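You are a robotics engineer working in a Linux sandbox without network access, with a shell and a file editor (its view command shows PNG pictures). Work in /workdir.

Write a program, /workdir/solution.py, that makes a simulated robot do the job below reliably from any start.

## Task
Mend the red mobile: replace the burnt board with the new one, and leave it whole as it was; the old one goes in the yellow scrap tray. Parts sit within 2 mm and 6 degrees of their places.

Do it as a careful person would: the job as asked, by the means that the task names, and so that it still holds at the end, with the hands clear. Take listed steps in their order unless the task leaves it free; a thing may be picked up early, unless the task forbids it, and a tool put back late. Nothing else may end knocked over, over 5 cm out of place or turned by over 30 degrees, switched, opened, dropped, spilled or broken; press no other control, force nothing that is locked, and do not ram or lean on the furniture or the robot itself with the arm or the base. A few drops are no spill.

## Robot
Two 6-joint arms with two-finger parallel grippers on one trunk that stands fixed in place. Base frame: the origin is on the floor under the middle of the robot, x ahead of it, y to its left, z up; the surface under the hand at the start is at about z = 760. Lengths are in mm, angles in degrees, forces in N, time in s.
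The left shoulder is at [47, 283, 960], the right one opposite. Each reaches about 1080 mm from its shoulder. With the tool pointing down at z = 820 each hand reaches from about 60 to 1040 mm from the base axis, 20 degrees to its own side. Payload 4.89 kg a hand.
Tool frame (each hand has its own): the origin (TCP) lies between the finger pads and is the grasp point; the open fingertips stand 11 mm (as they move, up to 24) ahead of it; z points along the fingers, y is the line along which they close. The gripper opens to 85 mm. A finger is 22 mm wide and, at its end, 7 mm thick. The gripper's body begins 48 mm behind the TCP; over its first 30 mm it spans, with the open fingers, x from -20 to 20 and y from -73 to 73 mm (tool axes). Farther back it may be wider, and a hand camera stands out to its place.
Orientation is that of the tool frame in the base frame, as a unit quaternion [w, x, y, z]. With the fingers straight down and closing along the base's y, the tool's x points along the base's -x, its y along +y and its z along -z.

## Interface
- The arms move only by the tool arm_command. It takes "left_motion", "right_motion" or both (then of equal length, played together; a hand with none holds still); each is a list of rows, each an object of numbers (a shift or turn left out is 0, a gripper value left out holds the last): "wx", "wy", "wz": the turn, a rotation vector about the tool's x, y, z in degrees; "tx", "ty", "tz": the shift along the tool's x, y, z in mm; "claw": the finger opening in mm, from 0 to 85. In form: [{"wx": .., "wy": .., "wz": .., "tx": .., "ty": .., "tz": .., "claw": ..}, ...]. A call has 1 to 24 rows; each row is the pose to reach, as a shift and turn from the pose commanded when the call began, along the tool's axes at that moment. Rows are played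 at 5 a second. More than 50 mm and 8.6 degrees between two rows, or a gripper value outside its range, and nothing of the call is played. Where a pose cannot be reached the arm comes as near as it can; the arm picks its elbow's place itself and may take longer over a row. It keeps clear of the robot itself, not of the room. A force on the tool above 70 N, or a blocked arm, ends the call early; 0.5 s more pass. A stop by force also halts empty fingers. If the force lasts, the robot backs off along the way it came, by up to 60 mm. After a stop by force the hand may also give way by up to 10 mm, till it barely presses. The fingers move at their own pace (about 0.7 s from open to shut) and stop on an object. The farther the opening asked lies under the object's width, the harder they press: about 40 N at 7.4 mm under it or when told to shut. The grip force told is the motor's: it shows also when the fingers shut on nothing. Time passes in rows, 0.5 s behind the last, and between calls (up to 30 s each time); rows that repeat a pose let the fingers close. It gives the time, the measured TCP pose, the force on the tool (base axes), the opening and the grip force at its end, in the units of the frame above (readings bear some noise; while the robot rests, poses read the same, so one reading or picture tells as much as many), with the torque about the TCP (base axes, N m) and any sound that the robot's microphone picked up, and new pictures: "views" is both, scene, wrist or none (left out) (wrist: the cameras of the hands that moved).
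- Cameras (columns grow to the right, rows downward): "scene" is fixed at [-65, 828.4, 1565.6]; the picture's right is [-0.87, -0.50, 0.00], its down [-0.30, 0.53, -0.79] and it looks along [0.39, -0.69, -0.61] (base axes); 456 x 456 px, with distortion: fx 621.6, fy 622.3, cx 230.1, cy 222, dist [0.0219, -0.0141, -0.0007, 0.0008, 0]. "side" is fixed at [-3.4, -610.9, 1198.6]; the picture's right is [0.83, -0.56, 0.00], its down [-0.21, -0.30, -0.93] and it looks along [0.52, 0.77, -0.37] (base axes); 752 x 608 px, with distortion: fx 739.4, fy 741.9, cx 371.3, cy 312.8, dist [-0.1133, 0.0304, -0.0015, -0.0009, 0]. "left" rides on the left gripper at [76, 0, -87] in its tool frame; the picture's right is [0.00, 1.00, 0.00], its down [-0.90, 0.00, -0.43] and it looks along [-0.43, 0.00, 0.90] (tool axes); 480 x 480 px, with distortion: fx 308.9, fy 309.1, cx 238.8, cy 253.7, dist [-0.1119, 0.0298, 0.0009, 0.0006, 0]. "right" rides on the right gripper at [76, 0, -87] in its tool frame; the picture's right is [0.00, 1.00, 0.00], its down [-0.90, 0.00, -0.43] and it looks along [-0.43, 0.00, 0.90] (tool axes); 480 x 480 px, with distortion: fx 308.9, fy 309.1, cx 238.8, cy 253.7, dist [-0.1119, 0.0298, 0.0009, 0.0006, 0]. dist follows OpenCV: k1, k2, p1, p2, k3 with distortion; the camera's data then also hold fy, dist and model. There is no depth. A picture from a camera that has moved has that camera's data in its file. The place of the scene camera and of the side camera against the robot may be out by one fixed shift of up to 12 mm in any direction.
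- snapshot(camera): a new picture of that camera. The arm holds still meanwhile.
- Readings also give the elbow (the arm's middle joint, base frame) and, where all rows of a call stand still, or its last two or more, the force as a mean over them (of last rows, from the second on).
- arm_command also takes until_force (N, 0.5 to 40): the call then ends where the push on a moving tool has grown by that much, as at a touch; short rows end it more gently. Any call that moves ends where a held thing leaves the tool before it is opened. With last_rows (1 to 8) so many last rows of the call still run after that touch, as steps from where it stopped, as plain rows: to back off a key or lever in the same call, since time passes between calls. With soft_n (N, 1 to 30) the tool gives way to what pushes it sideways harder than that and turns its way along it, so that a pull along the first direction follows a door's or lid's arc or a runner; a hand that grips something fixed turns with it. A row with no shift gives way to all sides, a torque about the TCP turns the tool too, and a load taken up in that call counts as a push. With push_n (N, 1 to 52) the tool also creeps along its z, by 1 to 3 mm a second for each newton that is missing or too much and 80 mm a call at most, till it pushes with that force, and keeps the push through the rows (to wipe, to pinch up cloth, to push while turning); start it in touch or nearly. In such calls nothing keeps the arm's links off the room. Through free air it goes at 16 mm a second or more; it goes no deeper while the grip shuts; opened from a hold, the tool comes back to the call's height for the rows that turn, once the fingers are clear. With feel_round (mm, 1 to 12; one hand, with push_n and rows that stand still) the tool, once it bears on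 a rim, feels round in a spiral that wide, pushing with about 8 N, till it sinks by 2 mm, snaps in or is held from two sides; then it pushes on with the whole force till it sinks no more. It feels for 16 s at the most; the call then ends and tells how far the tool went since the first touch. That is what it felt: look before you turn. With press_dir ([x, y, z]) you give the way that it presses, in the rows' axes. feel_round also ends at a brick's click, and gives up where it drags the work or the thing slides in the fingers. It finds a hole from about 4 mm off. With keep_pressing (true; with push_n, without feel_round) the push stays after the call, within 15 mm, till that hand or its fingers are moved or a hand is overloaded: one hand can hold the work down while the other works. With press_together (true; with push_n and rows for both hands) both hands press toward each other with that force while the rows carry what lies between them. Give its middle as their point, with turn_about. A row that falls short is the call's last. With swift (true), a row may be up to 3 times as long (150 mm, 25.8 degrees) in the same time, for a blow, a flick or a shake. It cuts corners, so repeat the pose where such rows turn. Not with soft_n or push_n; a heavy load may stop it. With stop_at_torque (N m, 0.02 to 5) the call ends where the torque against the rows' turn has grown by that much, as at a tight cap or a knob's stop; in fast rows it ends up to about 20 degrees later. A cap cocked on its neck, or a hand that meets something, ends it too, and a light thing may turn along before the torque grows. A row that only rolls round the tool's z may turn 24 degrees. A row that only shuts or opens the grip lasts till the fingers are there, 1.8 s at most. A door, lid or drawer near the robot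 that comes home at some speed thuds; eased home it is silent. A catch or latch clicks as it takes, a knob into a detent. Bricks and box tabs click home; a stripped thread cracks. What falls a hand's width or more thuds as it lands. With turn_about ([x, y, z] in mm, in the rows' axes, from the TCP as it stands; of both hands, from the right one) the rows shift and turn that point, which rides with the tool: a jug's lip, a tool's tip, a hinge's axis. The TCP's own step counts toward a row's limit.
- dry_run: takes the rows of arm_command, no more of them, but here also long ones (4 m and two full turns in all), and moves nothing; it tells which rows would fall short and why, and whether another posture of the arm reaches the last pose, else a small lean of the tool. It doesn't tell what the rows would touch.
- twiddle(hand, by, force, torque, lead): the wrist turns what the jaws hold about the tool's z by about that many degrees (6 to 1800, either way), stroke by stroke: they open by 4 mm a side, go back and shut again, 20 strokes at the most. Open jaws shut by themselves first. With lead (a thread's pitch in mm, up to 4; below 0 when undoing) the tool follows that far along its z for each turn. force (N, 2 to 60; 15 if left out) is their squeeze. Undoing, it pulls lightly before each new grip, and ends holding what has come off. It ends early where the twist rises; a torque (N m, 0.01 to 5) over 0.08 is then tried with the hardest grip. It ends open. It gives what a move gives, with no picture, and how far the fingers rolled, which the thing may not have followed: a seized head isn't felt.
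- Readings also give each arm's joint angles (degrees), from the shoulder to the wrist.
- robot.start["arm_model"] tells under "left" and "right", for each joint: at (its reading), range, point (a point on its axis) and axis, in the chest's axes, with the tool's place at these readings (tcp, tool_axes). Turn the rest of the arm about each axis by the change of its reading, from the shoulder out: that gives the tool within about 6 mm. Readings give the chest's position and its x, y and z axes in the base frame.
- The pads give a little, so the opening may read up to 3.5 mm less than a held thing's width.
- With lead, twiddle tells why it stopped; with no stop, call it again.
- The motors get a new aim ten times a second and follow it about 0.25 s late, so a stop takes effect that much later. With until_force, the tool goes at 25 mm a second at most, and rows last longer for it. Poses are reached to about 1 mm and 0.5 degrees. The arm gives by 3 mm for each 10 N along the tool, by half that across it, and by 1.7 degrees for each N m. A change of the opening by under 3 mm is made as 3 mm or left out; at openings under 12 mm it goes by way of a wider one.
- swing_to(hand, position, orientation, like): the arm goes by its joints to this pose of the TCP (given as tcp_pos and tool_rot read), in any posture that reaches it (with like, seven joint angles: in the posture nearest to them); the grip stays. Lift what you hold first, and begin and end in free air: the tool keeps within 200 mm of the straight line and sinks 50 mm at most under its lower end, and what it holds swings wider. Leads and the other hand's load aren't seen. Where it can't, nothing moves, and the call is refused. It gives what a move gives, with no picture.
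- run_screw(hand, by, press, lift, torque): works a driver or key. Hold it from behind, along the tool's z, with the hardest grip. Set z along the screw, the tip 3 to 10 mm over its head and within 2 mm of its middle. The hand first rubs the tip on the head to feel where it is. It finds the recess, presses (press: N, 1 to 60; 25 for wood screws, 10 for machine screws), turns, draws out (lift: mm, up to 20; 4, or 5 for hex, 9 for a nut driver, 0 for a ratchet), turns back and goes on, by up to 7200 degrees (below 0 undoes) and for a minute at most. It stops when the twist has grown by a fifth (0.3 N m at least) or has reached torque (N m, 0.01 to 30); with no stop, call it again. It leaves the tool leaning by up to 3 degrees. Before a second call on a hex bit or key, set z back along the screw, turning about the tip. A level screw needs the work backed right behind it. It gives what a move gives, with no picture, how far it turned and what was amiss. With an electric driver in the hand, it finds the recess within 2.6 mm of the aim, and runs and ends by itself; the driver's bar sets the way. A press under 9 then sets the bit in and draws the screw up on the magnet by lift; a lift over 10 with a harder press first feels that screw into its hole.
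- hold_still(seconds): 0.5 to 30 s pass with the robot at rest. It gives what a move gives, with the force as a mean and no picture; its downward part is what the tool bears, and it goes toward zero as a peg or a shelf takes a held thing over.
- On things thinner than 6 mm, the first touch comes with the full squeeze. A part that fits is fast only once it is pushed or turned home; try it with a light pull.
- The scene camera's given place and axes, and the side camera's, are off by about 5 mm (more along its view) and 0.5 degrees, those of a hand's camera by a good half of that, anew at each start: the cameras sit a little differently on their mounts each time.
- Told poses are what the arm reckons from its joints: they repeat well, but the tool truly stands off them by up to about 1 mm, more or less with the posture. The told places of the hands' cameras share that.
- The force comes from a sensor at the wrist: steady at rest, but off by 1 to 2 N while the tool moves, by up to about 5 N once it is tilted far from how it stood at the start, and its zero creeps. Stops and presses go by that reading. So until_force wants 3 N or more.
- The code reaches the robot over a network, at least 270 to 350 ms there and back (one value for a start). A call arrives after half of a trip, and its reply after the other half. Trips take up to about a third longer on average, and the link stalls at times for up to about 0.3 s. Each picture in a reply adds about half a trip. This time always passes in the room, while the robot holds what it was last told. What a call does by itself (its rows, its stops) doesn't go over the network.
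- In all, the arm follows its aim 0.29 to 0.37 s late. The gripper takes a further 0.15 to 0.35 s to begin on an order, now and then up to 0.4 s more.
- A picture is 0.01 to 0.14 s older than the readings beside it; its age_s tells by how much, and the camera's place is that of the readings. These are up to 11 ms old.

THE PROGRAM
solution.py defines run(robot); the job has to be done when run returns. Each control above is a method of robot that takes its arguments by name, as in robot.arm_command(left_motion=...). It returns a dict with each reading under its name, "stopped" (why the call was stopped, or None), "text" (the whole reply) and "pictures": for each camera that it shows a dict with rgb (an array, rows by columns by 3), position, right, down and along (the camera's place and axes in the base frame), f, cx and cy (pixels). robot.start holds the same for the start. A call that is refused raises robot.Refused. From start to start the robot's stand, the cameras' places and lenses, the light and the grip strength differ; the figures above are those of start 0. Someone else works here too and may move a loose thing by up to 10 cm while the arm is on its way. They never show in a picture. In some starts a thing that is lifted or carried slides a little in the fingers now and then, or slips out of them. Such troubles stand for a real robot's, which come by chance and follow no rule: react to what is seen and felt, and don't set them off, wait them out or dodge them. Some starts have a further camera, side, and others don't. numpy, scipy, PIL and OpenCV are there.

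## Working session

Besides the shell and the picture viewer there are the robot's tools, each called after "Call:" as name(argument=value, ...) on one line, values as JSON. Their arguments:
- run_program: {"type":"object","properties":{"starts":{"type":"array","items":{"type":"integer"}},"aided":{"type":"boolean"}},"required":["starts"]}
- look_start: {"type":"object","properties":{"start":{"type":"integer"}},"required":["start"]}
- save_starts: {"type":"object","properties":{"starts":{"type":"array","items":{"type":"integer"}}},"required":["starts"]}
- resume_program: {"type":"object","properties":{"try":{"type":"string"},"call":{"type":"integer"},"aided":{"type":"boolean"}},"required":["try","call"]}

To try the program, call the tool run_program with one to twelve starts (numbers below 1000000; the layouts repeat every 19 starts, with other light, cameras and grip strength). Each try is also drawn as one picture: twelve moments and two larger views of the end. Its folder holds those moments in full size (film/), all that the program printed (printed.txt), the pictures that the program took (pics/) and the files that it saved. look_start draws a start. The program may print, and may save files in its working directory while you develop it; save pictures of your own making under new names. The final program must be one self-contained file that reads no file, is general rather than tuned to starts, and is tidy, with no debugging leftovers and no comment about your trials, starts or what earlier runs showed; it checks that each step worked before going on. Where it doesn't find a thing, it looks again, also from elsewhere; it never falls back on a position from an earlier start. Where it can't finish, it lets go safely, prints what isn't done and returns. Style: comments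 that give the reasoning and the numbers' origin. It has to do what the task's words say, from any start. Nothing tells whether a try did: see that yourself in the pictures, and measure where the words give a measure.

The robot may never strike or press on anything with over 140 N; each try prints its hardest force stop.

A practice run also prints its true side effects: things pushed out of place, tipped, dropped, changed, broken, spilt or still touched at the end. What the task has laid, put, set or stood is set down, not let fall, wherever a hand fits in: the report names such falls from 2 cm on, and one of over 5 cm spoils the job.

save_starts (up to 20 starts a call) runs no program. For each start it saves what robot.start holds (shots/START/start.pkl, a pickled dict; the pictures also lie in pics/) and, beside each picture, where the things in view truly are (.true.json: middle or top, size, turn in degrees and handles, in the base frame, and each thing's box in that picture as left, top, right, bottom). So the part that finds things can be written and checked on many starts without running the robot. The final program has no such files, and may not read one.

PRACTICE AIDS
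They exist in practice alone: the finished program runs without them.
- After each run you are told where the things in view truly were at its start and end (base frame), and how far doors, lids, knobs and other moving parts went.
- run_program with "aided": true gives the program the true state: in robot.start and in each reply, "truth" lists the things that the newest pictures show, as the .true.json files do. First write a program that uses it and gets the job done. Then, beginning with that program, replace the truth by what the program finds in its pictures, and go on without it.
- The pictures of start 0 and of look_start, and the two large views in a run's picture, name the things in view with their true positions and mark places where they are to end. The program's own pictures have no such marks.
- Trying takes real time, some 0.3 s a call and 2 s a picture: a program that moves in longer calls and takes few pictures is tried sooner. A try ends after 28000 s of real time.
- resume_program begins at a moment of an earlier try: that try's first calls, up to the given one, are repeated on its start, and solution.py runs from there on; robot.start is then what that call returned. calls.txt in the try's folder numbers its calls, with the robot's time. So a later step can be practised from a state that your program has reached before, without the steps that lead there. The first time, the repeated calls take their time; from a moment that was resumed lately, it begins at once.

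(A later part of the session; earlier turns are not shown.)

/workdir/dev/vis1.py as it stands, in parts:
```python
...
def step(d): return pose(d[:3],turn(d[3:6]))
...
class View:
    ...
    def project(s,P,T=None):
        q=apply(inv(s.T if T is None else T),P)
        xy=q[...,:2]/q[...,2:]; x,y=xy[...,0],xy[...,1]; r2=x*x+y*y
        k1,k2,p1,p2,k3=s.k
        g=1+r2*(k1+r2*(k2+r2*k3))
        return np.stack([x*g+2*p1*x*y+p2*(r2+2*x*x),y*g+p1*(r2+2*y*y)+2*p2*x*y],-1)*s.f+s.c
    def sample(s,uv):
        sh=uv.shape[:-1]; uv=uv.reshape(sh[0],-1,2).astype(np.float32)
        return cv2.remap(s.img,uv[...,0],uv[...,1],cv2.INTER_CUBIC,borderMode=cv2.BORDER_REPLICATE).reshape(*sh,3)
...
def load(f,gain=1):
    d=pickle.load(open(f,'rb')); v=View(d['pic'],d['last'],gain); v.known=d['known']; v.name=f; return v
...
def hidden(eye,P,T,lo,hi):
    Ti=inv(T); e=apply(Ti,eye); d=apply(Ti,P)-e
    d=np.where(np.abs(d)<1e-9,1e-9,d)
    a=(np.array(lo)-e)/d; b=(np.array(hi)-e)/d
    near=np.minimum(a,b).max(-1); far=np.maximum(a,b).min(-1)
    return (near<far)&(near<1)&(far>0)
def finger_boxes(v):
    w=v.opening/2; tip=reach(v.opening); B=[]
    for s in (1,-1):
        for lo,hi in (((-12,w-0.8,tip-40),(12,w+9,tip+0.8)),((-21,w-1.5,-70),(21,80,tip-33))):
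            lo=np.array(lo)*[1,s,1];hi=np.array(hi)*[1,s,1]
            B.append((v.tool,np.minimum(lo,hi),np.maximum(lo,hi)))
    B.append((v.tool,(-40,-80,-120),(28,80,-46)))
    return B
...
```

```bash
cd /workdir; cat > dev/col.py <<'E'
import sys; sys.path.insert(0,'dev')
from vis1 import *
rng=np.random.default_rng(0)
def pts(x0,x1,y0,y1,z): return np.c_[rng.uniform(x0,x1,200),rng.uniform(y0,y1,200),np.full(200,z)]
S={'cover':('battery cover',pts(-20,20,-50,30,11.4),('closed','cover')),'clip':('aerial clip',pts(-15,15,-6,6,6),('open','clip')),
'batt':('small battery',pts(-15,15,-25,20,5.7),('open','batt')),'band':('small battery',pts(-15,15,23,25.5,5.7),('open','batt')),
'pcb':('new board',np.r_[pts(8,16,-30,15,2),pts(-16,-8,-30,15,2)],('newb',)),'shield':('new board',pts(-5,5,-29,-13,2.4),('newb',)),'block':('new board',pts(-12,12,25,36,7.6),('newb',)),
'bpcb':('burnt board',np.r_[pts(8,16,-30,15,2),pts(-16,-8,-30,15,2)],('burnt',)),'bshield':('burnt board',pts(-5,5,-29,-13,2.4),('burnt',)),'bblock':('burnt board',pts(-12,12,25,36,7.6),('burnt',)),
'holder':('keypad shell',np.r_[pts(32,38,-75,75,0),pts(-38,-32,-75,75,0)],('closed','open')),'brass':('keypad shell',np.r_[pts(26,29,-15,15,3),pts(-29,-26,-15,15,3)],('open',)),
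'shell':('keypad shell',pts(2,18,28,36,4),('open',)),'tray':('scrap tray',pts(-45,45,-60,60,4),('over',)),'mat':('keypad shell',pts(-170,-60,-150,150,-16),('over','closed'))}
out={}
for s in (2,3,6,12):
    B=pickle.load(open('dev/ba_%s.pkl'%('2,3' if s in(2,3) else s),'rb'))
    vs=[load(f) for f in sorted(glob.glob(f'runs/009_start{s}/s*.pkl'))]
    ref=None
    for nm in ['mat']+list(S):
        ob,P,tags=S[nm]; C=[]
        for v in (vs if ref is not None else vs[:1]):
            if v.name.split('_',2)[2][:-4] not in tags or ob not in v.known or (s==12 and 's06' in v.name) or (s==12 and 's05' in v.name and nm in('batt','band')): continue
            v.T=v.told@step(B['mount'][s]); t=v.known[ob]
            W=P+[*t['centre'][:2],t['foot_top_z'][0]]; uv=v.project(W)
            ok=(uv>4).all(1)&(uv<475).all(1)
            for Bx in finger_boxes(v): ok&=~hidden(v.T[:3,3],W,*Bx)
            if ok.any(): C.append(v.sample(uv[ok][:,None])[:,0])
        C=np.maximum(np.concatenate(C),0.01)
        if ref is None: ref=np.median(C,0); print(s,'mat',(ref/128*2.2)**(1/2.2)*128); continue
        C=(C/ref*(np.array([110,130,138])/128)**2.2)**(1/2.2)*128
        out.setdefault(nm,[]).append((s,C))
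for nm,L in out.items():
    for s,C in L:
        sm=C.sum(1); r=C[:,0]/sm; g=C[:,1]/sm
        print('%-8s %2d'%(nm,s),'rgb',np.median(C,0).round(),'r',np.percentile(r,[10,50,90]),'g',np.percentile(g,[10,50,90]),'l',np.percentile(sm/378,[5,50,95]))
E
python3 dev/col.py
```

```text
2 mat [112.65 131.85 137.05]
3 mat [115.21 131.33 127.43]
6 mat [ 99.56 109.88 112.76]
12 mat [ 90.76 116.95 130.09]
cover     2 rgb [172.  61.  61.] r [0.56 0.59 0.61] g [0.19 0.21 0.22] l [0.67 0.78 0.91]
cover     3 rgb [174.  60.  59.] r [0.56 0.59 0.61] g [0.19 0.2  0.22] l [0.65 0.78 0.91]
cover     6 rgb [177.  59.  59.] r [0.56 0.6  0.62] g [0.19 0.2  0.22] l [0.64 0.78 0.98]
cover    12 rgb [172.  61.  61.] r [0.55 0.59 0.62] g [0.19 0.2  0.23] l [0.61 0.79 0.95]
clip      2 rgb [199. 124.  55.] r [0.48 0.52 0.55] g [0.31 0.33 0.35] l [0.9  1.   1.31]
clip      3 rgb [203. 125.  54.] r [0.48 0.53 0.55] g [0.31 0.33 0.36] l [0.88 1.01 1.37]
clip      6 rgb [217. 133.  56.] r [0.49 0.53 0.56] g [0.31 0.33 0.35] l [0.9  1.07 1.6 ]
clip     12 rgb [214. 131.  60.] r [0.48 0.52 0.55] g [0.3  0.33 0.35] l [0.9  1.07 1.57]
batt      2 rgb [208. 204. 197.] r [0.33 0.34 0.34] g [0.33 0.33 0.35] l [0.9  1.61 1.81]
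batt      3 rgb [215. 210. 204.] r [0.33 0.34 0.34] g [0.33 0.33 0.35] l [0.88 1.67 1.86]
batt      6 rgb [220. 216. 208.] r [0.33 0.34 0.35] g [0.33 0.33 0.35] l [1.03 1.71 2.01]
batt     12 rgb [214. 207. 196.] r [0.34 0.35 0.35] g [0.33 0.33 0.35] l [1.08 1.63 2.02]
band      2 rgb [196. 159.  37.] r [0.46 0.51 0.53] g [0.38 0.4  0.41] l [0.92 1.06 1.22]
band      3 rgb [197. 157.  34.] r [0.48 0.51 0.54] g [0.38 0.4  0.42] l [0.94 1.03 1.17]
band      6 rgb [212. 168.  36.] r [0.46 0.51 0.53] g [0.37 0.4  0.42] l [0.92 1.1  1.38]
band     12 rgb [189. 148.  39.] r [0.46 0.5  0.52] g [0.37 0.39 0.4 ] l [0.87 1.   1.33]
pcb       2 rgb [ 54. 106.  67.] r [0.19 0.24 0.29] g [0.4  0.47 0.52] l [0.45 0.6  1.38]
pcb       3 rgb [ 54. 107.  66.] r [0.19 0.24 0.3 ] g [0.39 0.47 0.52] l [0.45 0.6  1.59]
pcb       6 rgb [ 51. 107.  64.] r [0.17 0.23 0.31] g [0.4  0.48 0.54] l [0.45 0.58 2.03]
pcb      12 rgb [ 57. 110.  69.] r [0.19 0.24 0.32] g [0.37 0.46 0.52] l [0.46 0.62 1.7 ]
shield    2 rgb [202. 193. 179.] r [0.35 0.35 0.35] g [0.33 0.34 0.34] l [1.29 1.52 1.7 ]
shield    3 rgb [205. 195. 181.] r [0.35 0.35 0.35] g [0.33 0.34 0.34] l [1.19 1.54 1.85]
shield    6 rgb [188. 179. 164.] r [0.34 0.35 0.36] g [0.33 0.34 0.34] l [1.17 1.41 2.21]
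shield   12 rgb [225. 211. 194.] r [0.35 0.36 0.36] g [0.33 0.34 0.34] l [1.27 1.67 2.1 ]
block     2 rgb [209. 201. 189.] r [0.34 0.35 0.35] g [0.33 0.33 0.34] l [1.21 1.58 1.89]
block     3 rgb [230. 218. 204.] r [0.32 0.35 0.35] g [0.33 0.34 0.34] l [1.21 1.72 2.  ]
block     6 rgb [236. 224. 211.] r [0.33 0.35 0.36] g [0.33 0.34 0.34] l [1.27 1.78 2.28]
block    12 rgb [235. 221. 205.] r [0.35 0.35 0.36] g [0.33 0.33 0.34] l [1.18 1.75 2.12]
bpcb      2 rgb [87. 78. 57.] r [0.35 0.38 0.44] g [0.32 0.35 0.37] l [0.39 0.59 1.35]
bpcb      3 rgb [92. 83. 60.] r [0.36 0.38 0.45] g [0.32 0.35 0.37] l [0.38 0.62 1.41]
bpcb      6 rgb [89. 79. 57.] r [0.35 0.38 0.45] g [0.32 0.35 0.37] l [0.41 0.59 1.7 ]
bpcb     12 rgb [79. 71. 52.] r [0.35 0.38 0.45] g [0.32 0.35 0.37] l [0.34 0.54 1.3 ]
bshield   2 rgb [181. 173. 160.] r [0.35 0.35 0.35] g [0.33 0.34 0.34] l [1.19 1.36 1.46]
bshield   3 rgb [184. 175. 163.] r [0.35 0.35 0.35] g [0.33 0.34 0.34] l [1.26 1.38 1.56]
bshield   6 rgb [194. 185. 170.] r [0.35 0.35 0.36] g [0.33 0.34 0.34] l [1.3  1.46 1.75]
bshield  12 rgb [170. 161. 147.] r [0.35 0.36 0.36] g [0.33 0.34 0.34] l [1.17 1.26 1.48]
bblock    2 rgb [72. 51. 41.] r [0.35 0.43 0.47] g [0.32 0.32 0.33] l [0.34 0.42 0.52]
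bblock    3 rgb [71. 54. 42.] r [0.36 0.43 0.47] g [0.32 0.33 0.33] l [0.33 0.43 0.56]
bblock    6 rgb [72. 50. 40.] r [0.36 0.44 0.48] g [0.32 0.32 0.33] l [0.34 0.41 0.54]
bblock   12 rgb [59. 44. 36.] r [0.35 0.44 0.47] g [0.32 0.32 0.33] l [0.27 0.36 0.48]
holder    2 rgb [ 64.  77. 104.] r [0.25 0.26 0.28] g [0.31 0.31 0.32] l [0.46 0.65 0.86]
holder    3 rgb [ 66.  78. 105.] r [0.25 0.26 0.29] g [0.31 0.32 0.32] l [0.47 0.66 0.91]
holder    6 rgb [ 68.  80. 109.] r [0.25 0.27 0.29] g [0.31 0.31 0.32] l [0.46 0.68 0.99]
holder   12 rgb [ 67.  80. 106.] r [0.25 0.26 0.29] g [0.31 0.32 0.32] l [0.45 0.67 0.97]
brass     2 rgb [163. 123.  40.] r [0.46 0.5  0.51] g [0.37 0.38 0.38] l [0.59 0.86 1.35]
brass     3 rgb [162. 122.  37.] r [0.46 0.5  0.52] g [0.38 0.38 0.38] l [0.6  0.85 1.48]
brass     6 rgb [164. 121.  38.] r [0.46 0.51 0.52] g [0.37 0.38 0.39] l [0.55 0.85 1.7 ]
brass    12 rgb [175. 130.  44.] r [0.44 0.5  0.51] g [0.37 0.38 0.38] l [0.59 0.92 1.79]
shell     2 rgb [53. 51. 52.] r [0.33 0.34 0.35] g [0.32 0.33 0.33] l [0.32 0.41 0.5 ]
shell     3 rgb [57. 54. 54.] r [0.34 0.34 0.35] g [0.33 0.33 0.33] l [0.35 0.44 0.51]
shell     6 rgb [61. 58. 58.] r [0.34 0.34 0.35] g [0.32 0.33 0.33] l [0.33 0.47 0.56]
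shell    12 rgb [58. 57. 56.] r [0.33 0.34 0.34] g [0.33 0.33 0.33] l [0.34 0.45 0.54]
tray      2 rgb [199. 159.  50.] r [0.48 0.49 0.49] g [0.39 0.39 0.39] l [0.99 1.09 1.13]
tray      3 rgb [207. 165.  47.] r [0.49 0.49 0.5 ] g [0.39 0.39 0.4 ] l [0.99 1.1  1.21]
tray      6 rgb [224. 178.  51.] r [0.49 0.49 0.5 ] g [0.39 0.39 0.4 ] l [1.07 1.2  1.29]
tray     12 rgb [228. 179.  54.] r [0.49 0.49 0.5 ] g [0.39 0.39 0.39] l [1.08 1.22 1.31]
mat       2 rgb [111. 130. 138.] r [0.29 0.29 0.3 ] g [0.34 0.34 0.35] l [0.81 1.   1.11]
mat       3 rgb [113. 133. 141.] r [0.29 0.29 0.3 ] g [0.34 0.34 0.35] l [0.87 1.02 1.13]
mat       6 rgb [114. 133. 142.] r [0.29 0.29 0.3 ] g [0.34 0.34 0.35] l [0.82 1.03 1.2 ]
mat      12 rgb [106. 125. 132.] r [0.29 0.29 0.3 ] g [0.34 0.34 0.35] l [0.76 0.96 1.14]
```

```bash
cd /workdir; ls; ls dev runs; cat dev/lib1.py
```

```text
dev
m_scene.png
pics
runs
shots
solution.py
start0
z.png
z2.png
dev:
ba.py
ba_12.pkl
ba_2,3.pkl
ba_6.pkl
col.py
e1.py
e10.py
e11.py
e2.py
e3.py
e4.py
e5.py
e6.py
e7.py
e8.py
e9.py
lib0.py
lib1.py
mont.py
show.py
showba.py
vis0.py
vis1.py

runs:
002_start0
003_start0
004_start0
005_start0
006_start0
007_start0
008_start1
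009_start12
009_start2
009_start3
009_start6
010_start12
011_start12
012_start12
013_start12
014_start12
015_start12
016_start12
017_start12
018_start12
019_start12
020_start12
021_start12
022_start12
import numpy as np, cv2, json, pickle, math
from scipy.spatial.transform import Rotation as Rot
np.set_printoptions(suppress=True,precision=2)
def quat_R(q):
    return Rot.from_quat([q[1], q[2], q[3], q[0]]).as_matrix()
DOWN = np.diag([-1.0, 1.0, -1.0])
def Rz(a): return Rot.from_euler('z', a, degrees=True).as_matrix()
def Ry(a): return Rot.from_euler('y', a, degrees=True).as_matrix()
def Rx(a): return Rot.from_euler('x', a, degrees=True).as_matrix()
def tool(yaw=0, pitch=0, roll=0):
    return Rz(yaw) @ DOWN @ Ry(-pitch) @ Rx(roll)
def reach(w): return float(np.interp(w,[0,14,25,38,47,60,85],[24.2,24.2,24.0,22.8,21.4,18.9,10.8]))
PARTS=('new board','small battery','aerial clip','battery cover','burnt board','keypad shell','scrap tray','phone holder','leaflet')
class Bot:
    def __init__(s, robot):
        s.r = robot; s.last = robot.start; s.n=0; s.known={}
        s.C={h:[s.pos(h),s.rot(h)] for h in ('left','right')}
        s.note(robot.start.get('truth'))
    def note(s,truth):
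        for t in truth or []:
            if t['name'] in PARTS and 'centre' in t:
                o=s.known.get(t['name'])
                if o is None or o['centre']!=t['centre'] or o['yaw']!=t['yaw'] or o['tilt']!=t['tilt']:
                    print('       truth',t['name'],t['centre'],t['yaw'],t['tilt'],t['foot_top_z'])
                s.known[t['name']]=t
    def pos(s, h='left'): return np.array(s.last[h+'_tcp_pos'], float)
    def rot(s, h='left'): return quat_R(s.last[h+'_tool_rot'])
    def say(s, tag='',h='left'):
        L=s.last; R=s.rot(h)
        print('%-8s t=%.1f'%(tag,L['time_s']), L[h+'_tcp_pos'], np.round(Rot.from_matrix(R@DOWN.T).as_euler('xyz',degrees=True),1), 'F', L[h+'_force'], 'op', L[h+'_opening'], 'g', L[h+'_gripper_force'], (L.get('stopped') or '')[:110], {k:v for k,v in L.items() if not k.startswith(('left','right','chest','stopped')) and k not in ('pictures','text','truth','time_s','arm_model')} or '')
    def go(s, p=None, R=None, step=30, astep=8, claw=None, hold=0, h='left', **kw):
        p0,R0=s.C[h]
        p=p0 if p is None else np.array(p,float)
        if R is None: R=R0
        d=R0.T@(p-p0); w=Rot.from_matrix(R0.T@R).as_rotvec(degrees=True)
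        n=max(1,int(math.ceil(max(np.linalg.norm(d)/step,np.linalg.norm(w)/astep))))
        if n+hold>24:
            f=24/(n+hold+1)*0.9
            s.go(p0+f*(p-p0),R0@Rot.from_rotvec(w*f,degrees=True).as_matrix(),step,astep,claw,0,h,**kw)
            if s.last['stopped']: return s.last
            return s.go(p,R,step,astep,claw,hold,h,**kw)
        rows=[dict(zip(('tx','ty','tz','wx','wy','wz'),[float(v) for v in np.r_[d*i/n,w*i/n]])) for i in list(range(1,n+1))+[n]*hold]
        if claw is not None:
            for r in rows: r['claw']=float(claw)
        s.last=s.r.arm_command(**{h+'_motion':rows},**kw)
        if s.last['stopped']:
            L=np.linalg.norm(p-p0)
            f=np.clip((s.pos(h)-p0)@(p-p0)/L**2,0,1) if L>0.1 else 1
            s.C[h]=[p0+f*(p-p0),R0@Rot.from_rotvec(w*f,degrees=True).as_matrix()]
        else: s.C[h]=[p,R]
        if 'push_n' in kw: s.C[h][0]=np.r_[s.C[h][0][:2],s.pos(h)[2]]
        if (s.last['stopped'] and 'as much as was asked' not in s.last['stopped']) or 'heard' in s.last:
            s.say('!!'); print('   ',s.last['stopped'])
        if 'out of reach' in s.last['text']: raise Exception(s.last['text'])
        return s.last
    def by(s,d,**kw): return s.go(s.C['left'][0]+np.array(d,float),**kw)
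    def grip(s,w): return s.go(claw=w)
    def snap(s, tag=None, cam='left'):
        r = s.r.snapshot(camera=cam)
        pic = r['pictures'][cam]; s.note(r.get('truth'))
        if tag:
            s.n+=1
            pickle.dump(dict(pic=pic, known=dict(s.known), last={k:v for k,v in s.last.items() if k not in('pictures','arm_model','truth')}), open('s%03d_%s.pkl'%(s.n,tag),'wb'))
        return pic
    def cam_at(s, target, dist, yaw=0, pitch=0, roll=0):
        R = tool(yaw,pitch,roll)
        along = R @ np.array([-0.4305,0,0.9026])
        return np.array(target,float) - along*dist - R @ np.array([76,0,-87.]), R
SPEC={'battery cover':(0,47,3.0,40),'aerial clip':(2,33,1.5,25),'small battery':(0,34,2,25),'burnt board':(30.5,28,3.3,25),'new board':(30.5,28,3.3,25)}
```

```bash
cd /workdir; cat dev/vis1.py; cat dev/ba.py
```

```text
import numpy as np, cv2, pickle, glob, math
from scipy.spatial.transform import Rotation
np.set_printoptions(suppress=True,precision=2,linewidth=170)
import os; GAMMA=float(os.environ.get('GAMMA',2.2))
def turn(v): return Rotation.from_rotvec(v,degrees=True).as_matrix()
def pose(p=(0,0,0),R=None):
    T=np.eye(4); T[:3,3]=p
    if R is not None: T[:3,:3]=R
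    return T
def step(d): return pose(d[:3],turn(d[3:6]))
def apply(T,P): return np.asarray(P,float)@T[:3,:3].T+T[:3,3]
inv=np.linalg.inv
def quat_R(q): return Rotation.from_quat([q[1],q[2],q[3],q[0]]).as_matrix()
def reach(w): return float(np.interp(w,[0,14,25,38,47,60,85],[24.2,24.2,24.0,22.8,21.4,18.9,10.8]))
class View:
    def __init__(s,pic,last,gain=1):
        s.rgb=pic['rgb']; s.img=(pic['rgb'].astype(np.float32)/128)**GAMMA*np.float32(gain)*np.float32(128/GAMMA)
        u,_,vt=np.linalg.svd(np.array([pic['right'],pic['down'],pic['along']],float).T)
        s.told=pose(pic['position'],u@vt); s.T=s.told
        s.f=np.array([pic['f'],pic['fy']]); s.c=np.array([pic['cx'],pic['cy']]); s.k=pic['dist']
        s.tool=pose(last['left_tcp_pos'],quat_R(last['left_tool_rot'])); s.opening=last['left_opening']
    def project(s,P,T=None):
        q=apply(inv(s.T if T is None else T),P)
        xy=q[...,:2]/q[...,2:]; x,y=xy[...,0],xy[...,1]; r2=x*x+y*y
        k1,k2,p1,p2,k3=s.k
        g=1+r2*(k1+r2*(k2+r2*k3))
        return np.stack([x*g+2*p1*x*y+p2*(r2+2*x*x),y*g+p1*(r2+2*y*y)+2*p2*x*y],-1)*s.f+s.c
    def sample(s,uv):
        sh=uv.shape[:-1]; uv=uv.reshape(sh[0],-1,2).astype(np.float32)
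        return cv2.remap(s.img,uv[...,0],uv[...,1],cv2.INTER_CUBIC,borderMode=cv2.BORDER_REPLICATE).reshape(*sh,3)
    def ortho(s,T,xr,yr,z,res):
        X,Y=np.meshgrid(np.arange(xr[0],xr[1],res),np.arange(yr[1],yr[0],-res))
        return s.sample(s.project(apply(T,np.stack([X,Y,X*0+z],-1))))
def load(f,gain=1):
    d=pickle.load(open(f,'rb')); v=View(d['pic'],d['last'],gain); v.known=d['known']; v.name=f; return v
LIGHT=(0.33,0.34,0.33); WARM=(0.5,0.5,-1); RED=(1,-1,0); BLUE=(0,-1,1); DARK=(-0.33,-0.34,-0.33)
def outline(x0,x1,y0,y1,z,colour,wall=0,r=0,n=None,sides='LRNF'):
    # samples: point, outward normal, colour, wall
    P=[];N=[]
    def side(a,b,nrm,k):
        for t in (np.arange(k)+0.5)/k: P.append(np.array(a)+(np.array(b)-a)*t); N.append(nrm)
    m=max(r,1.0)
    nx,ny=n
    if 'L' in sides: side((x0,y0+m),(x0,y1-m),(-1,0),ny)
    if 'R' in sides: side((x1,y0+m),(x1,y1-m),(1,0),ny)
    if 'F' in sides: side((x0+m,y0),(x1-m,y0),(0,-1),nx)
    if 'N' in sides: side((x0+m,y1),(x1-m,y1),(0,1),nx)
    P=np.array(P).reshape(-1,2);N=np.array(N,float).reshape(-1,2)
    return np.c_[P,np.full(len(P),z),N,np.zeros(len(P)),np.tile(colour,(len(P),1)),np.full(len(P),wall)]
def circle(x,y,r,z,colour,wall=0,n=16,a0=0,a1=360):
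    a=np.radians(a0+(np.arange(n)+0.5)/n*(a1-a0)); N=np.c_[np.cos(a),np.sin(a)]
    return np.c_[[x,y]+r*N,np.full(n,z),N,np.zeros(n),np.tile(colour,(n,1)),np.full(n,wall)]
def hidden(eye,P,T,lo,hi):
    Ti=inv(T); e=apply(Ti,eye); d=apply(Ti,P)-e
    d=np.where(np.abs(d)<1e-9,1e-9,d)
    a=(np.array(lo)-e)/d; b=(np.array(hi)-e)/d
    near=np.minimum(a,b).max(-1); far=np.maximum(a,b).min(-1)
    return (near<far)&(near<1)&(far>0)
def finger_boxes(v):
    w=v.opening/2; tip=reach(v.opening); B=[]
    for s in (1,-1):
        for lo,hi in (((-12,w-0.8,tip-40),(12,w+9,tip+0.8)),((-21,w-1.5,-70),(21,80,tip-33))):
            lo=np.array(lo)*[1,s,1];hi=np.array(hi)*[1,s,1]
            B.append((v.tool,np.minimum(lo,hi),np.maximum(lo,hi)))
    B.append((v.tool,(-40,-80,-120),(28,80,-46)))
    return B
def measure(v,E,T,boxes,span,Tc=None):
    """edge points near the projected samples: returns idx, uv found, normal, strength"""
    Tc=v.T if Tc is None else Tc
    P=apply(T,E[:,:3]); Nw=E[:,3:6]@T[:3,:3].T; up=T[:3,2]; eye=Tc[:3,3]
    uv=v.project(P,Tc); t=v.project(P+np.cross(up,Nw)*0.1,Tc)-uv; t/=np.linalg.norm(t,axis=1)[:,None]
    n=np.c_[t[:,1],-t[:,0]]; n*=np.sign(((v.project(P+Nw*0.1,Tc)-uv)*n).sum(1))[:,None]
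    wall=((v.project(P-up*E[:,9:],Tc)-uv)*n).sum(1)
    ok=(uv>4).all(1)&(uv<475).all(1)
    for B in finger_boxes(v)+list(boxes): ok&=~hidden(eye,P,*B)
    s=np.arange(-span-1.5,span+1.51,0.5)
    prof=v.sample(uv[:,None,None]+n[:,None,None]*s[None,:,None,None]+t[:,None,None]*np.array([-1,0,1.])[None,None,:,None]).mean(2)
    col=np.where((wall>2.5)[:,None],LIGHT,E[:,6:9])
    f=np.einsum('nsc,nc->ns',prof,col)
    f=cv2.GaussianBlur(f.astype(np.float32),(7,1),1.0)
    g=f[:,:-2]-f[:,2:]; s=s[1:-1]
    k=np.argmax(g[:,2:-2],1)+2; i=np.arange(len(k))
    a,b,c=g[i,k-1],g[i,k],g[i,k+1]
    peak=(b>=a)&(b>=c)&(b>1.5)
    off=s[k]+0.5*np.clip(0.5*(a-c)/np.minimum(a-2*b+c,-1e-6),-1,1)
    return dict(ok=ok,peak=peak,uv=uv+n*off[:,None],n=n,b=b,wall=wall,off=off,uv0=uv)
import sys; sys.path.insert(0,'dev')
from vis1 import *
from scipy.optimize import least_squares
from scipy.sparse import lil_matrix
D=dict(hx=40,hy=80,hz=16,jz=19,sj0=24.2,sj1=29.5,sjy=17,ej0=57,ej1=62,ejx=13.7,rx=-8.3,ry=42.5,ro=8,ri=5,rz=21.5,
 scx=16,sc0=3.5,sc1=23,fz=20,dx=12.3,dy0=-2.5,dyp=10,dr=3,
 cx=23.5,cy=56,cz=11.5,cr=8,lx=10.5,ly=44,lr=4,
 bx=17,by=26.5,bz=5.5,band=22.5, kx=16.5,ky=7,kz=6,
 px=19,py=39,pz=1.6,blx=14,bl0=23.3,bl1=37.7,blz=7.5,sx=6.5,s0=-31,s1=-11,s2=-6.5,s3=13.5,sz=2)
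def models(d):
    g=type('G',(),d)
    M={}
    M['holder']=np.vstack([outline(-g.hx,g.hx,-g.hy,g.hy,g.hz,(-0.5,-1,1),16,n=(14,28)),
        outline(g.sj0,g.sj1,-g.sjy,g.sjy,g.jz,WARM,3,n=(2,10)),outline(-g.sj1,-g.sj0,-g.sjy,g.sjy,g.jz,WARM,3,n=(2,10)),
        outline(-g.ejx,g.ejx,g.ej0,g.ej1,g.jz,WARM,3,n=(10,2)),outline(-g.ejx,g.ejx,-g.ej1,-g.ej0,g.jz,WARM,3,n=(10,2))])
    M['ring']=np.vstack([circle(g.rx,g.ry,g.ro,g.rz,LIGHT,1,n=20),circle(g.rx,g.ry,g.ri,g.rz,DARK,0,n=14)])
    M['floor']=np.vstack([outline(-g.scx,g.scx,g.sc0,g.sc1,g.fz,LIGHT,n=(12,8))]+[circle(i*g.dx,g.dy0-j*g.dyp,g.dr,g.fz,LIGHT,n=6) for i in (-1,0,1) for j in range(5)])
    M['battery cover']=np.vstack([outline(-g.cx,g.cx,-g.cy,g.cy,g.cz,RED,11,r=9,n=(12,30)),circle(g.lx,g.ly,g.lr,g.cz,(-1,1,0),n=12)]+
        [circle(sx*(g.cx-g.cr),sy*(g.cy-g.cr),g.cr,g.cz,RED,11,n=4,a0=a,a1=a+90) for sx,sy,a in ((1,1,0),(-1,1,90),(-1,-1,180),(1,-1,270))])
    M['small battery']=np.vstack([outline(-g.bx,g.bx,-g.by,g.band,g.bz,LIGHT,5.5,n=(14,20),sides='LRF'),outline(-g.bx,g.bx,-g.by,g.band,g.bz,(0,0,1),0,n=(14,20),sides='N'),outline(-g.bx,g.bx,g.band,g.by,g.bz,WARM,5.5,n=(14,1),sides='LRN')])
    M['aerial clip']=outline(-g.kx,g.kx,-g.ky,g.ky,g.kz,RED,1,n=(14,6))
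    sh=[outline(-g.sx,g.sx,g.s0,g.s1,g.sz,LIGHT,n=(6,9)),outline(-g.sx,g.sx,g.s2,g.s3,g.sz,LIGHT,n=(6,9))]
    M['burnt board']=np.vstack(sh)
    M['new board']=np.vstack(sh+[outline(-g.blx,g.blx,g.bl0,g.bl1,g.blz,LIGHT,6,n=(12,6)),outline(-g.px,g.px,-g.py,g.py,g.pz,(0,1,-1),1.6,n=(14,28))])
    return M
BOX={'battery cover':((-24.5,-57,0),(24.5,57,11.5)),'small battery':((-18,-27.5,0),(18,27.5,5.5)),'aerial clip':((-17.5,-8,0),(17.5,8,6)),'new board':((-15,22.5,0),(15,38.5,7.2)),'burnt board':((-15,22.5,0),(15,38.5,7.2))}
SCENES={'closed':['holder','battery cover'],'open':['holder','ring','small battery','aerial clip'],'burnt':['holder','ring','burnt board'],'empty':['holder','ring','floor'],'newb':['new board'],'batt':['small battery'],'clip':['aerial clip'],'cover':['battery cover']}
HT={'battery cover':11.5,'small battery':5.5,'aerial clip':6,'new board':7.5,'burnt board':7.5}
starts=[int(a) for a in sys.argv[1].split(',')]
views=[];objs={};obs=[]
for s in starts:
    for f in sorted(glob.glob(f'runs/009_start{s}/s*.pkl')):
        tag=f.split('_',2)[2][:-4]
        if tag not in SCENES or (s==6 and tag=='empty'): continue
        v=load(f); v.s=s; v.i=len(views); views.append(v)
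        for m in SCENES[tag]:
            if m in ('holder','ring','floor'):
                key=(s,'holder'); c=v.known['keypad shell']['centre']; T=pose([c[0],c[1],766])
            else:
                t=v.known[m]; key=(s,m,tag); T=pose([*t['centre'][:2],t['foot_top_z'][0]],turn([0,0,t['yaw']+90]))
            objs.setdefault(key,T); obs.append((v,m,key,tag))
keys=list(objs); names=list(D)
FIX=dict(hx=0.3,hy=0.3,cx=0.3,cy=0.3)
nD=len(names); oM=nD; oO=oM+6*len(starts); oV=oO+6*len(keys); N=oV+6*len(views)
sig=np.r_[[FIX.get(n,3) for n in names],np.tile([5,5,5,.7,.7,.7],len(starts)),np.concatenate([[.1,.1,.05,.01,.01,.05] if k[1]=='holder' else ([.1,.1,.5,.02,.02,.1] if k[2] in('closed','open','burnt','newb') else [.6,.6,.1 ,.02,.02,.6]) for k in keys]),np.tile([.4,.4,.4,.05,.05,.05],len(views))]
x=np.zeros(N)
def cam(v,x): return v.told@step(x[oM+6*starts.index(v.s):][:6])@step(x[oV+6*v.i:][:6])
def opose(k,x): return objs[k]@step(x[oO+6*keys.index(k):][:6])
def dims(x): return {n:D[n]+x[i] for i,n in enumerate(names)}
for it,span in enumerate((12,8,4,2,2,2)):
    M=models(dims(x)); meas=[]
    for v,m,k,tag in obs:
        boxes=[(opose((v.s,o,tag),x),*BOX[o]) for o in SCENES[tag] if o in BOX and (o!=m or 'board' in o)]
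        if m=='holder' and tag!='closed': boxes.append((opose(k,x),(-24,-56.5,16),(24,56.5,22)))
        q=measure(v,M[m],opose(k,x),boxes,span,cam(v,x))
        q['use']=q['ok']&q['peak']&~((q['wall']>0.8)&(q['wall']<3))
        meas.append(q)
    def res1(j,x,M):
        v,m,k,tag=obs[j]; q=meas[j]; u=q['use']
        return ((v.project(apply(opose(k,x),M[m][u,:3]),cam(v,x))-q['uv'][u])*q['n'][u]).sum(1)
    for gn in range(3):
        M=models(dims(x)); Ms=[]
        for i in range(nD):
            y=x.copy(); y[i]+=0.01; Ms.append(models(dims(y)))
        H=np.diag(1/sig**2); gvec=x/sig**2; allr=[]
        for j,(v,m,k,tag) in enumerate(obs):
            r=res1(j,x,M); idx=[];J=[]
            for i in range(nD):
                if np.abs(Ms[i][m]-M[m]).max()>0: idx.append(i); J.append((res1(j,x,Ms[i])-r)/0.01)
            for o in (oM+6*starts.index(v.s),oO+6*keys.index(k),oV+6*v.i):
                for i in range(o,o+6):
                    y=x.copy(); y[i]+=0.01; idx.append(i); J.append((res1(j,y,M)-r)/0.01)
            J=np.array(J).T; c=max(0.4,span/4); w=1/(1+(r/c)**2)/(1.0*c/0.4)**2
            H[np.ix_(idx,idx)]+=J.T@(J*w[:,None]); gvec[idx]+=J.T@(r*w); allr.append(r)
        x=x-np.linalg.solve(H,gvec)
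    a=np.concatenate(allr); print(span,len(a),'median',np.median(np.abs(a)),'p90',np.percentile(np.abs(a),90))
print({n:round(float(v),2) for n,v in dims(x).items()})
for i,s in enumerate(starts): print('mount',s,x[oM+6*i:][:6])
for i,k in enumerate(keys): print(k,objs[k][:3,3],x[oO+6*i:][:6])
print('view offsets rms',x[oV:].reshape(-1,6).std(0))
pickle.dump(dict(dims=dims(x),mount={s:x[oM+6*i:][:6] for i,s in enumerate(starts)},off={v.name:x[oV+6*v.i:][:6] for v in views},objs={k:opose(k,x) for k in keys},meas=[(v.name,m,q) for (v,m,k,t),q in zip(obs,meas)]),open('dev/ba_%s.pkl'%sys.argv[1],'wb'))
```

```bash
cd /workdir; cat dev/e7.py; cat dev/e11.py; cat dev/show.py
```

```text
def run(robot):
    b = Bot(robot)
    x0,y0 = b.known['battery cover']['centre'][:2]
    b.go([x0,-600,1100],h='right')
    R=tool(-90)
    b.go([b.pos()[0],b.pos()[1],1085])
    b.go([x0-40,y0+60,1085],R)
    b.go([x0-20,y0+30,930],R); b.snap('over')
    def tour(tag,t,views):
        for d,yaw,pitch,roll in views:
            b.go(*b.cam_at(t,d,yaw,pitch,roll),hold=1); b.snap(tag)
    CAL=[(160,-90,0,0),(150,-90,-25,0),(150,-90,20,0),(150,-45,0,0),(150,0,0,0),(150,-90,0,15),(220,-90,0,0)]
    def where(n):
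        t=b.known[n]; return np.array(t['centre'][:2]),t['foot_top_z'][0],t['yaw']
    def pick(n):
        off,w,tip,F=SPEC[n]
        for k in range(4):
            xy,z,yaw=where(n); g=xy+Rz(yaw+90)[:2,1]*off
            b.go([*b.C['left'][0][:2],max(838,b.pos()[2])])
            b.go([*g,838],tool(yaw),claw=w+12,hold=1); b.snap('above_'+n[:3]+n[-3:])
            if np.linalg.norm(where(n)[0]-xy)<1.5: break
            print('MOVED',n)
        b.go([*g,z+tip+reach(w)],step=10,hold=1); b.snap('pre_'+n[:3]+n[-3:])
        b.grip(w-F/5); b.say('grip')
        b.by([0,0,8],step=1.5); b.say('pulled')
        b.go([*g,805+tip+reach(w)],step=10); b.say('lifted'); b.snap('held_'+n[:3]+n[-3:])
    def put(n,xy,z,press=0):
        off,w,tip,F=SPEC[n]
        g=np.array(xy)+[0,off]
        b.go([*g,b.C['left'][0][2]],R,step=20); b.say('carried')
        b.snap('carried_'+n[:3]+n[-3:])
        b.go([*g,z+tip+reach(w)+6],step=10); b.snap('hover_'+n[:3]+n[-3:]); b.say('hover')
        b.go([*g,z+tip+reach(w)-4],step=0.8,until_force=3); b.say('touch')
        if press:
            for k in range(7):
                b.by([0,0,-1.0],hold=2); b.say('press')
                if b.last['left_force'][2]>press: break
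            b.snap('pressed_'+n[:3]+n[-3:])
            b.go([*g,b.pos()[2]]); b.say('eased')
        b.grip(w+12)
        b.go([*g,838],step=15); b.snap('left_'+n[:3]+n[-3:])
    tour('closed',[x0,y0,795],CAL)
    pick('battery cover'); put('battery cover',[x0-115,y0-50],766)
    b.grip(85); tour('open',[x0,y0,795],CAL[:5])
    pick('aerial clip'); put('aerial clip',[x0-115,y0+45],766)
    pick('small battery'); put('small battery',[x0-115,y0+110],766)
    b.grip(85); tour('burnt',[x0,y0,795],CAL[:3])
    b.go([x0,y0,900],R); b.snap('over')
    pick('burnt board'); put('burnt board',b.known['scrap tray']['centre'][:2],770)
    b.grip(85); tour('empty',[x0,y0,795],CAL[:5])
    tour('newb',[*where('new board')[0],777],CAL[:5])
    pick('new board'); put('new board',[x0,y0-12],786)
    b.grip(85); tour('batt',[*where('small battery')[0],777],CAL[:5])
    pick('small battery'); put('small battery',[x0,y0-20],788)
    b.grip(85); tour('clip',[*where('aerial clip')[0],777],CAL[:5])
    pick('aerial clip'); put('aerial clip',[x0,y0+18],790,press=16)
    b.grip(85); tour('cover',[*where('battery cover')[0],777],CAL[:5])
    pick('battery cover'); put('battery cover',[x0,y0],786.5,press=20)
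    b.grip(85); tour('end',[x0,y0,795],CAL[:3])
def run(robot):
    b = Bot(robot); b.say('start')
    z=b.pos()[2]
    name={47:'battery cover',28:'new board',34:'small battery',33:'aerial clip'}[int(round(b.last['left_opening']))]
    g=np.array([405,-10+{'battery cover':0,'new board':-12,'small battery':-20,'aerial clip':18}[name]+SPEC[name][0]],float)
    R=tool(-90)
    b.C['left']=[b.pos(),R]
    zh=z+0.5; zl=z-9
    def sync(): b.C['left']=[b.pos(),b.rot()]
    b.grip(0); b.say('shut')
    for dx,dy in [(1.5,-1.3),(-1.3,1.5),(0,-2.0),(-2,0.3),(0.3,0)]:
        b.go([*(g+[dx,dy]),zh],R,hold=1)
        b.go([*(g+[dx,dy]),zl],R,step=0.8,until_force=3); b.last['stopped']=None; b.say('touch')
        rows=[]
        for k in range(22):
            r=0.6+1.6*min(1,k/14); a=k*math.pi/3.5
            rows.append(dict(tx=r*math.cos(a),ty=r*math.sin(a)))
        rows+=[{},{}]
        b.last=robot.arm_command(left_motion=rows,push_n=4,soft_n=2)
        b.say('dither')
        for F in ((10,16,22,28) if name=='aerial clip' else (15,24,30,36,42)):
            b.last=robot.arm_command(left_motion=[{}]*8,push_n=F,soft_n=3); b.say('push%d'%F)
            if 'heard' in b.last: break
        sync()
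        b.snap()
        b.by([0,0,0.0]); b.say('same')
        b.go([*b.pos()[:2],zh],step=1); b.say('up')
        b.snap()
import sys,cv2,pickle,numpy as np,glob
# show.py out cols scale x0,y0,x1,y1 files(pkl globs)
out=sys.argv[1]; cols=int(sys.argv[2]); sc=float(sys.argv[3]); crop=[int(v) for v in sys.argv[4].split(',')]
fs=[f for g in sys.argv[5:] for f in sorted(glob.glob(g))]
ims=[]
for f in fs:
    im=pickle.load(open(f,'rb'))['pic']['rgb'][:,:,::-1][crop[1]:crop[3],crop[0]:crop[2]]
    im=cv2.resize(im,None,fx=sc,fy=sc,interpolation=cv2.INTER_CUBIC if sc>=1 else cv2.INTER_AREA)
    cv2.putText(im,'/'.join(f.split('/')[-2:]),(4,14),0,0.45,(0,255,255),1)
    ims.append(im)
while len(ims)%cols: ims.append(ims[0]*0)
cv2.imwrite(out,np.vstack([np.hstack(ims[r:r+cols]) for r in range(0,len(ims),cols)]))
```

```bash
cd /workdir; ls runs/009_start2 | tr '\n' ' '; python3 dev/show.py z.png 3 1 0,0,480,480 'runs/009_start2/s001*.pkl' 'runs/009_start2/s002*.pkl' 'runs/009_start2/s009*.pkl' 'runs/009_start2/s010*.pkl' 'runs/009_start2/s011*.pkl' 'runs/009_start2/s012*.pkl'
```

```text
calls.txt film film.png pics printed.txt s001_over.pkl s002_closed.pkl s003_closed.pkl s004_closed.pkl s005_closed.pkl s006_closed.pkl s007_closed.pkl s008_closed.pkl s009_above_batver.pkl s010_pre_batver.pkl s011_held_batver.pkl s012_carried_batver.pkl s013_hover_batver.pkl s014_left_batver.pkl s015_open.pkl s016_open.pkl s017_open.pkl s018_open.pkl s019_open.pkl s020_above_aerlip.pkl s021_pre_aerlip.pkl s022_held_aerlip.pkl s023_carried_aerlip.pkl s024_hover_aerlip.pkl s025_left_aerlip.pkl s026_above_smaery.pkl s027_pre_smaery.pkl s028_held_smaery.pkl s029_carried_smaery.pkl s030_hover_smaery.pkl s031_left_smaery.pkl s032_burnt.pkl s033_burnt.pkl s034_burnt.pkl s035_over.pkl s036_above_burard.pkl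 s037_pre_burard.pkl s038_held_burard.pkl s039_carried_burard.pkl s040_hover_burard.pkl s041_left_burard.pkl s042_empty.pkl s043_empty.pkl s044_empty.pkl s045_empty.pkl s046_empty.pkl s047_newb.pkl s048_newb.pkl s049_newb.pkl s050_newb.pkl s051_newb.pkl s052_above_neward.pkl s053_pre_neward.pkl s054_held_neward.pkl s055_carried_neward.pkl s056_hover_neward.pkl s057_left_neward.pkl s058_batt.pkl s059_batt.pkl s060_batt.pkl s061_batt.pkl s062_batt.pkl s063_above_smaery.pkl s064_pre_smaery.pkl s065_held_smaery.pkl s066_carried_smaery.pkl s067_hover_smaery.pkl s068_left_smaery.pkl s069_clip.pkl s070_clip.pkl s071_clip.pkl s072_clip.pkl s073_clip.pkl s074_above_aerlip.pkl s075_pre_aerlip.pkl s076_held_aerlip.pkl s077_carried_aerlip.pkl s078_hover_aerlip.pkl s079_pressed_aerlip.pkl s080_left_aerlip.pkl s081_cover.pkl s082_cover.pkl s083_cover.pkl s084_cover.pkl s085_cover.pkl s086_above_batver.pkl s087_pre_batver.pkl s088_held_batver.pkl s089_carried_batver.pkl s090_hover_batver.pkl s091_pressed_batver.pkl s092_left_batver.pkl s093_end.pkl s094_end.pkl s095_end.pkl solution.py 
```

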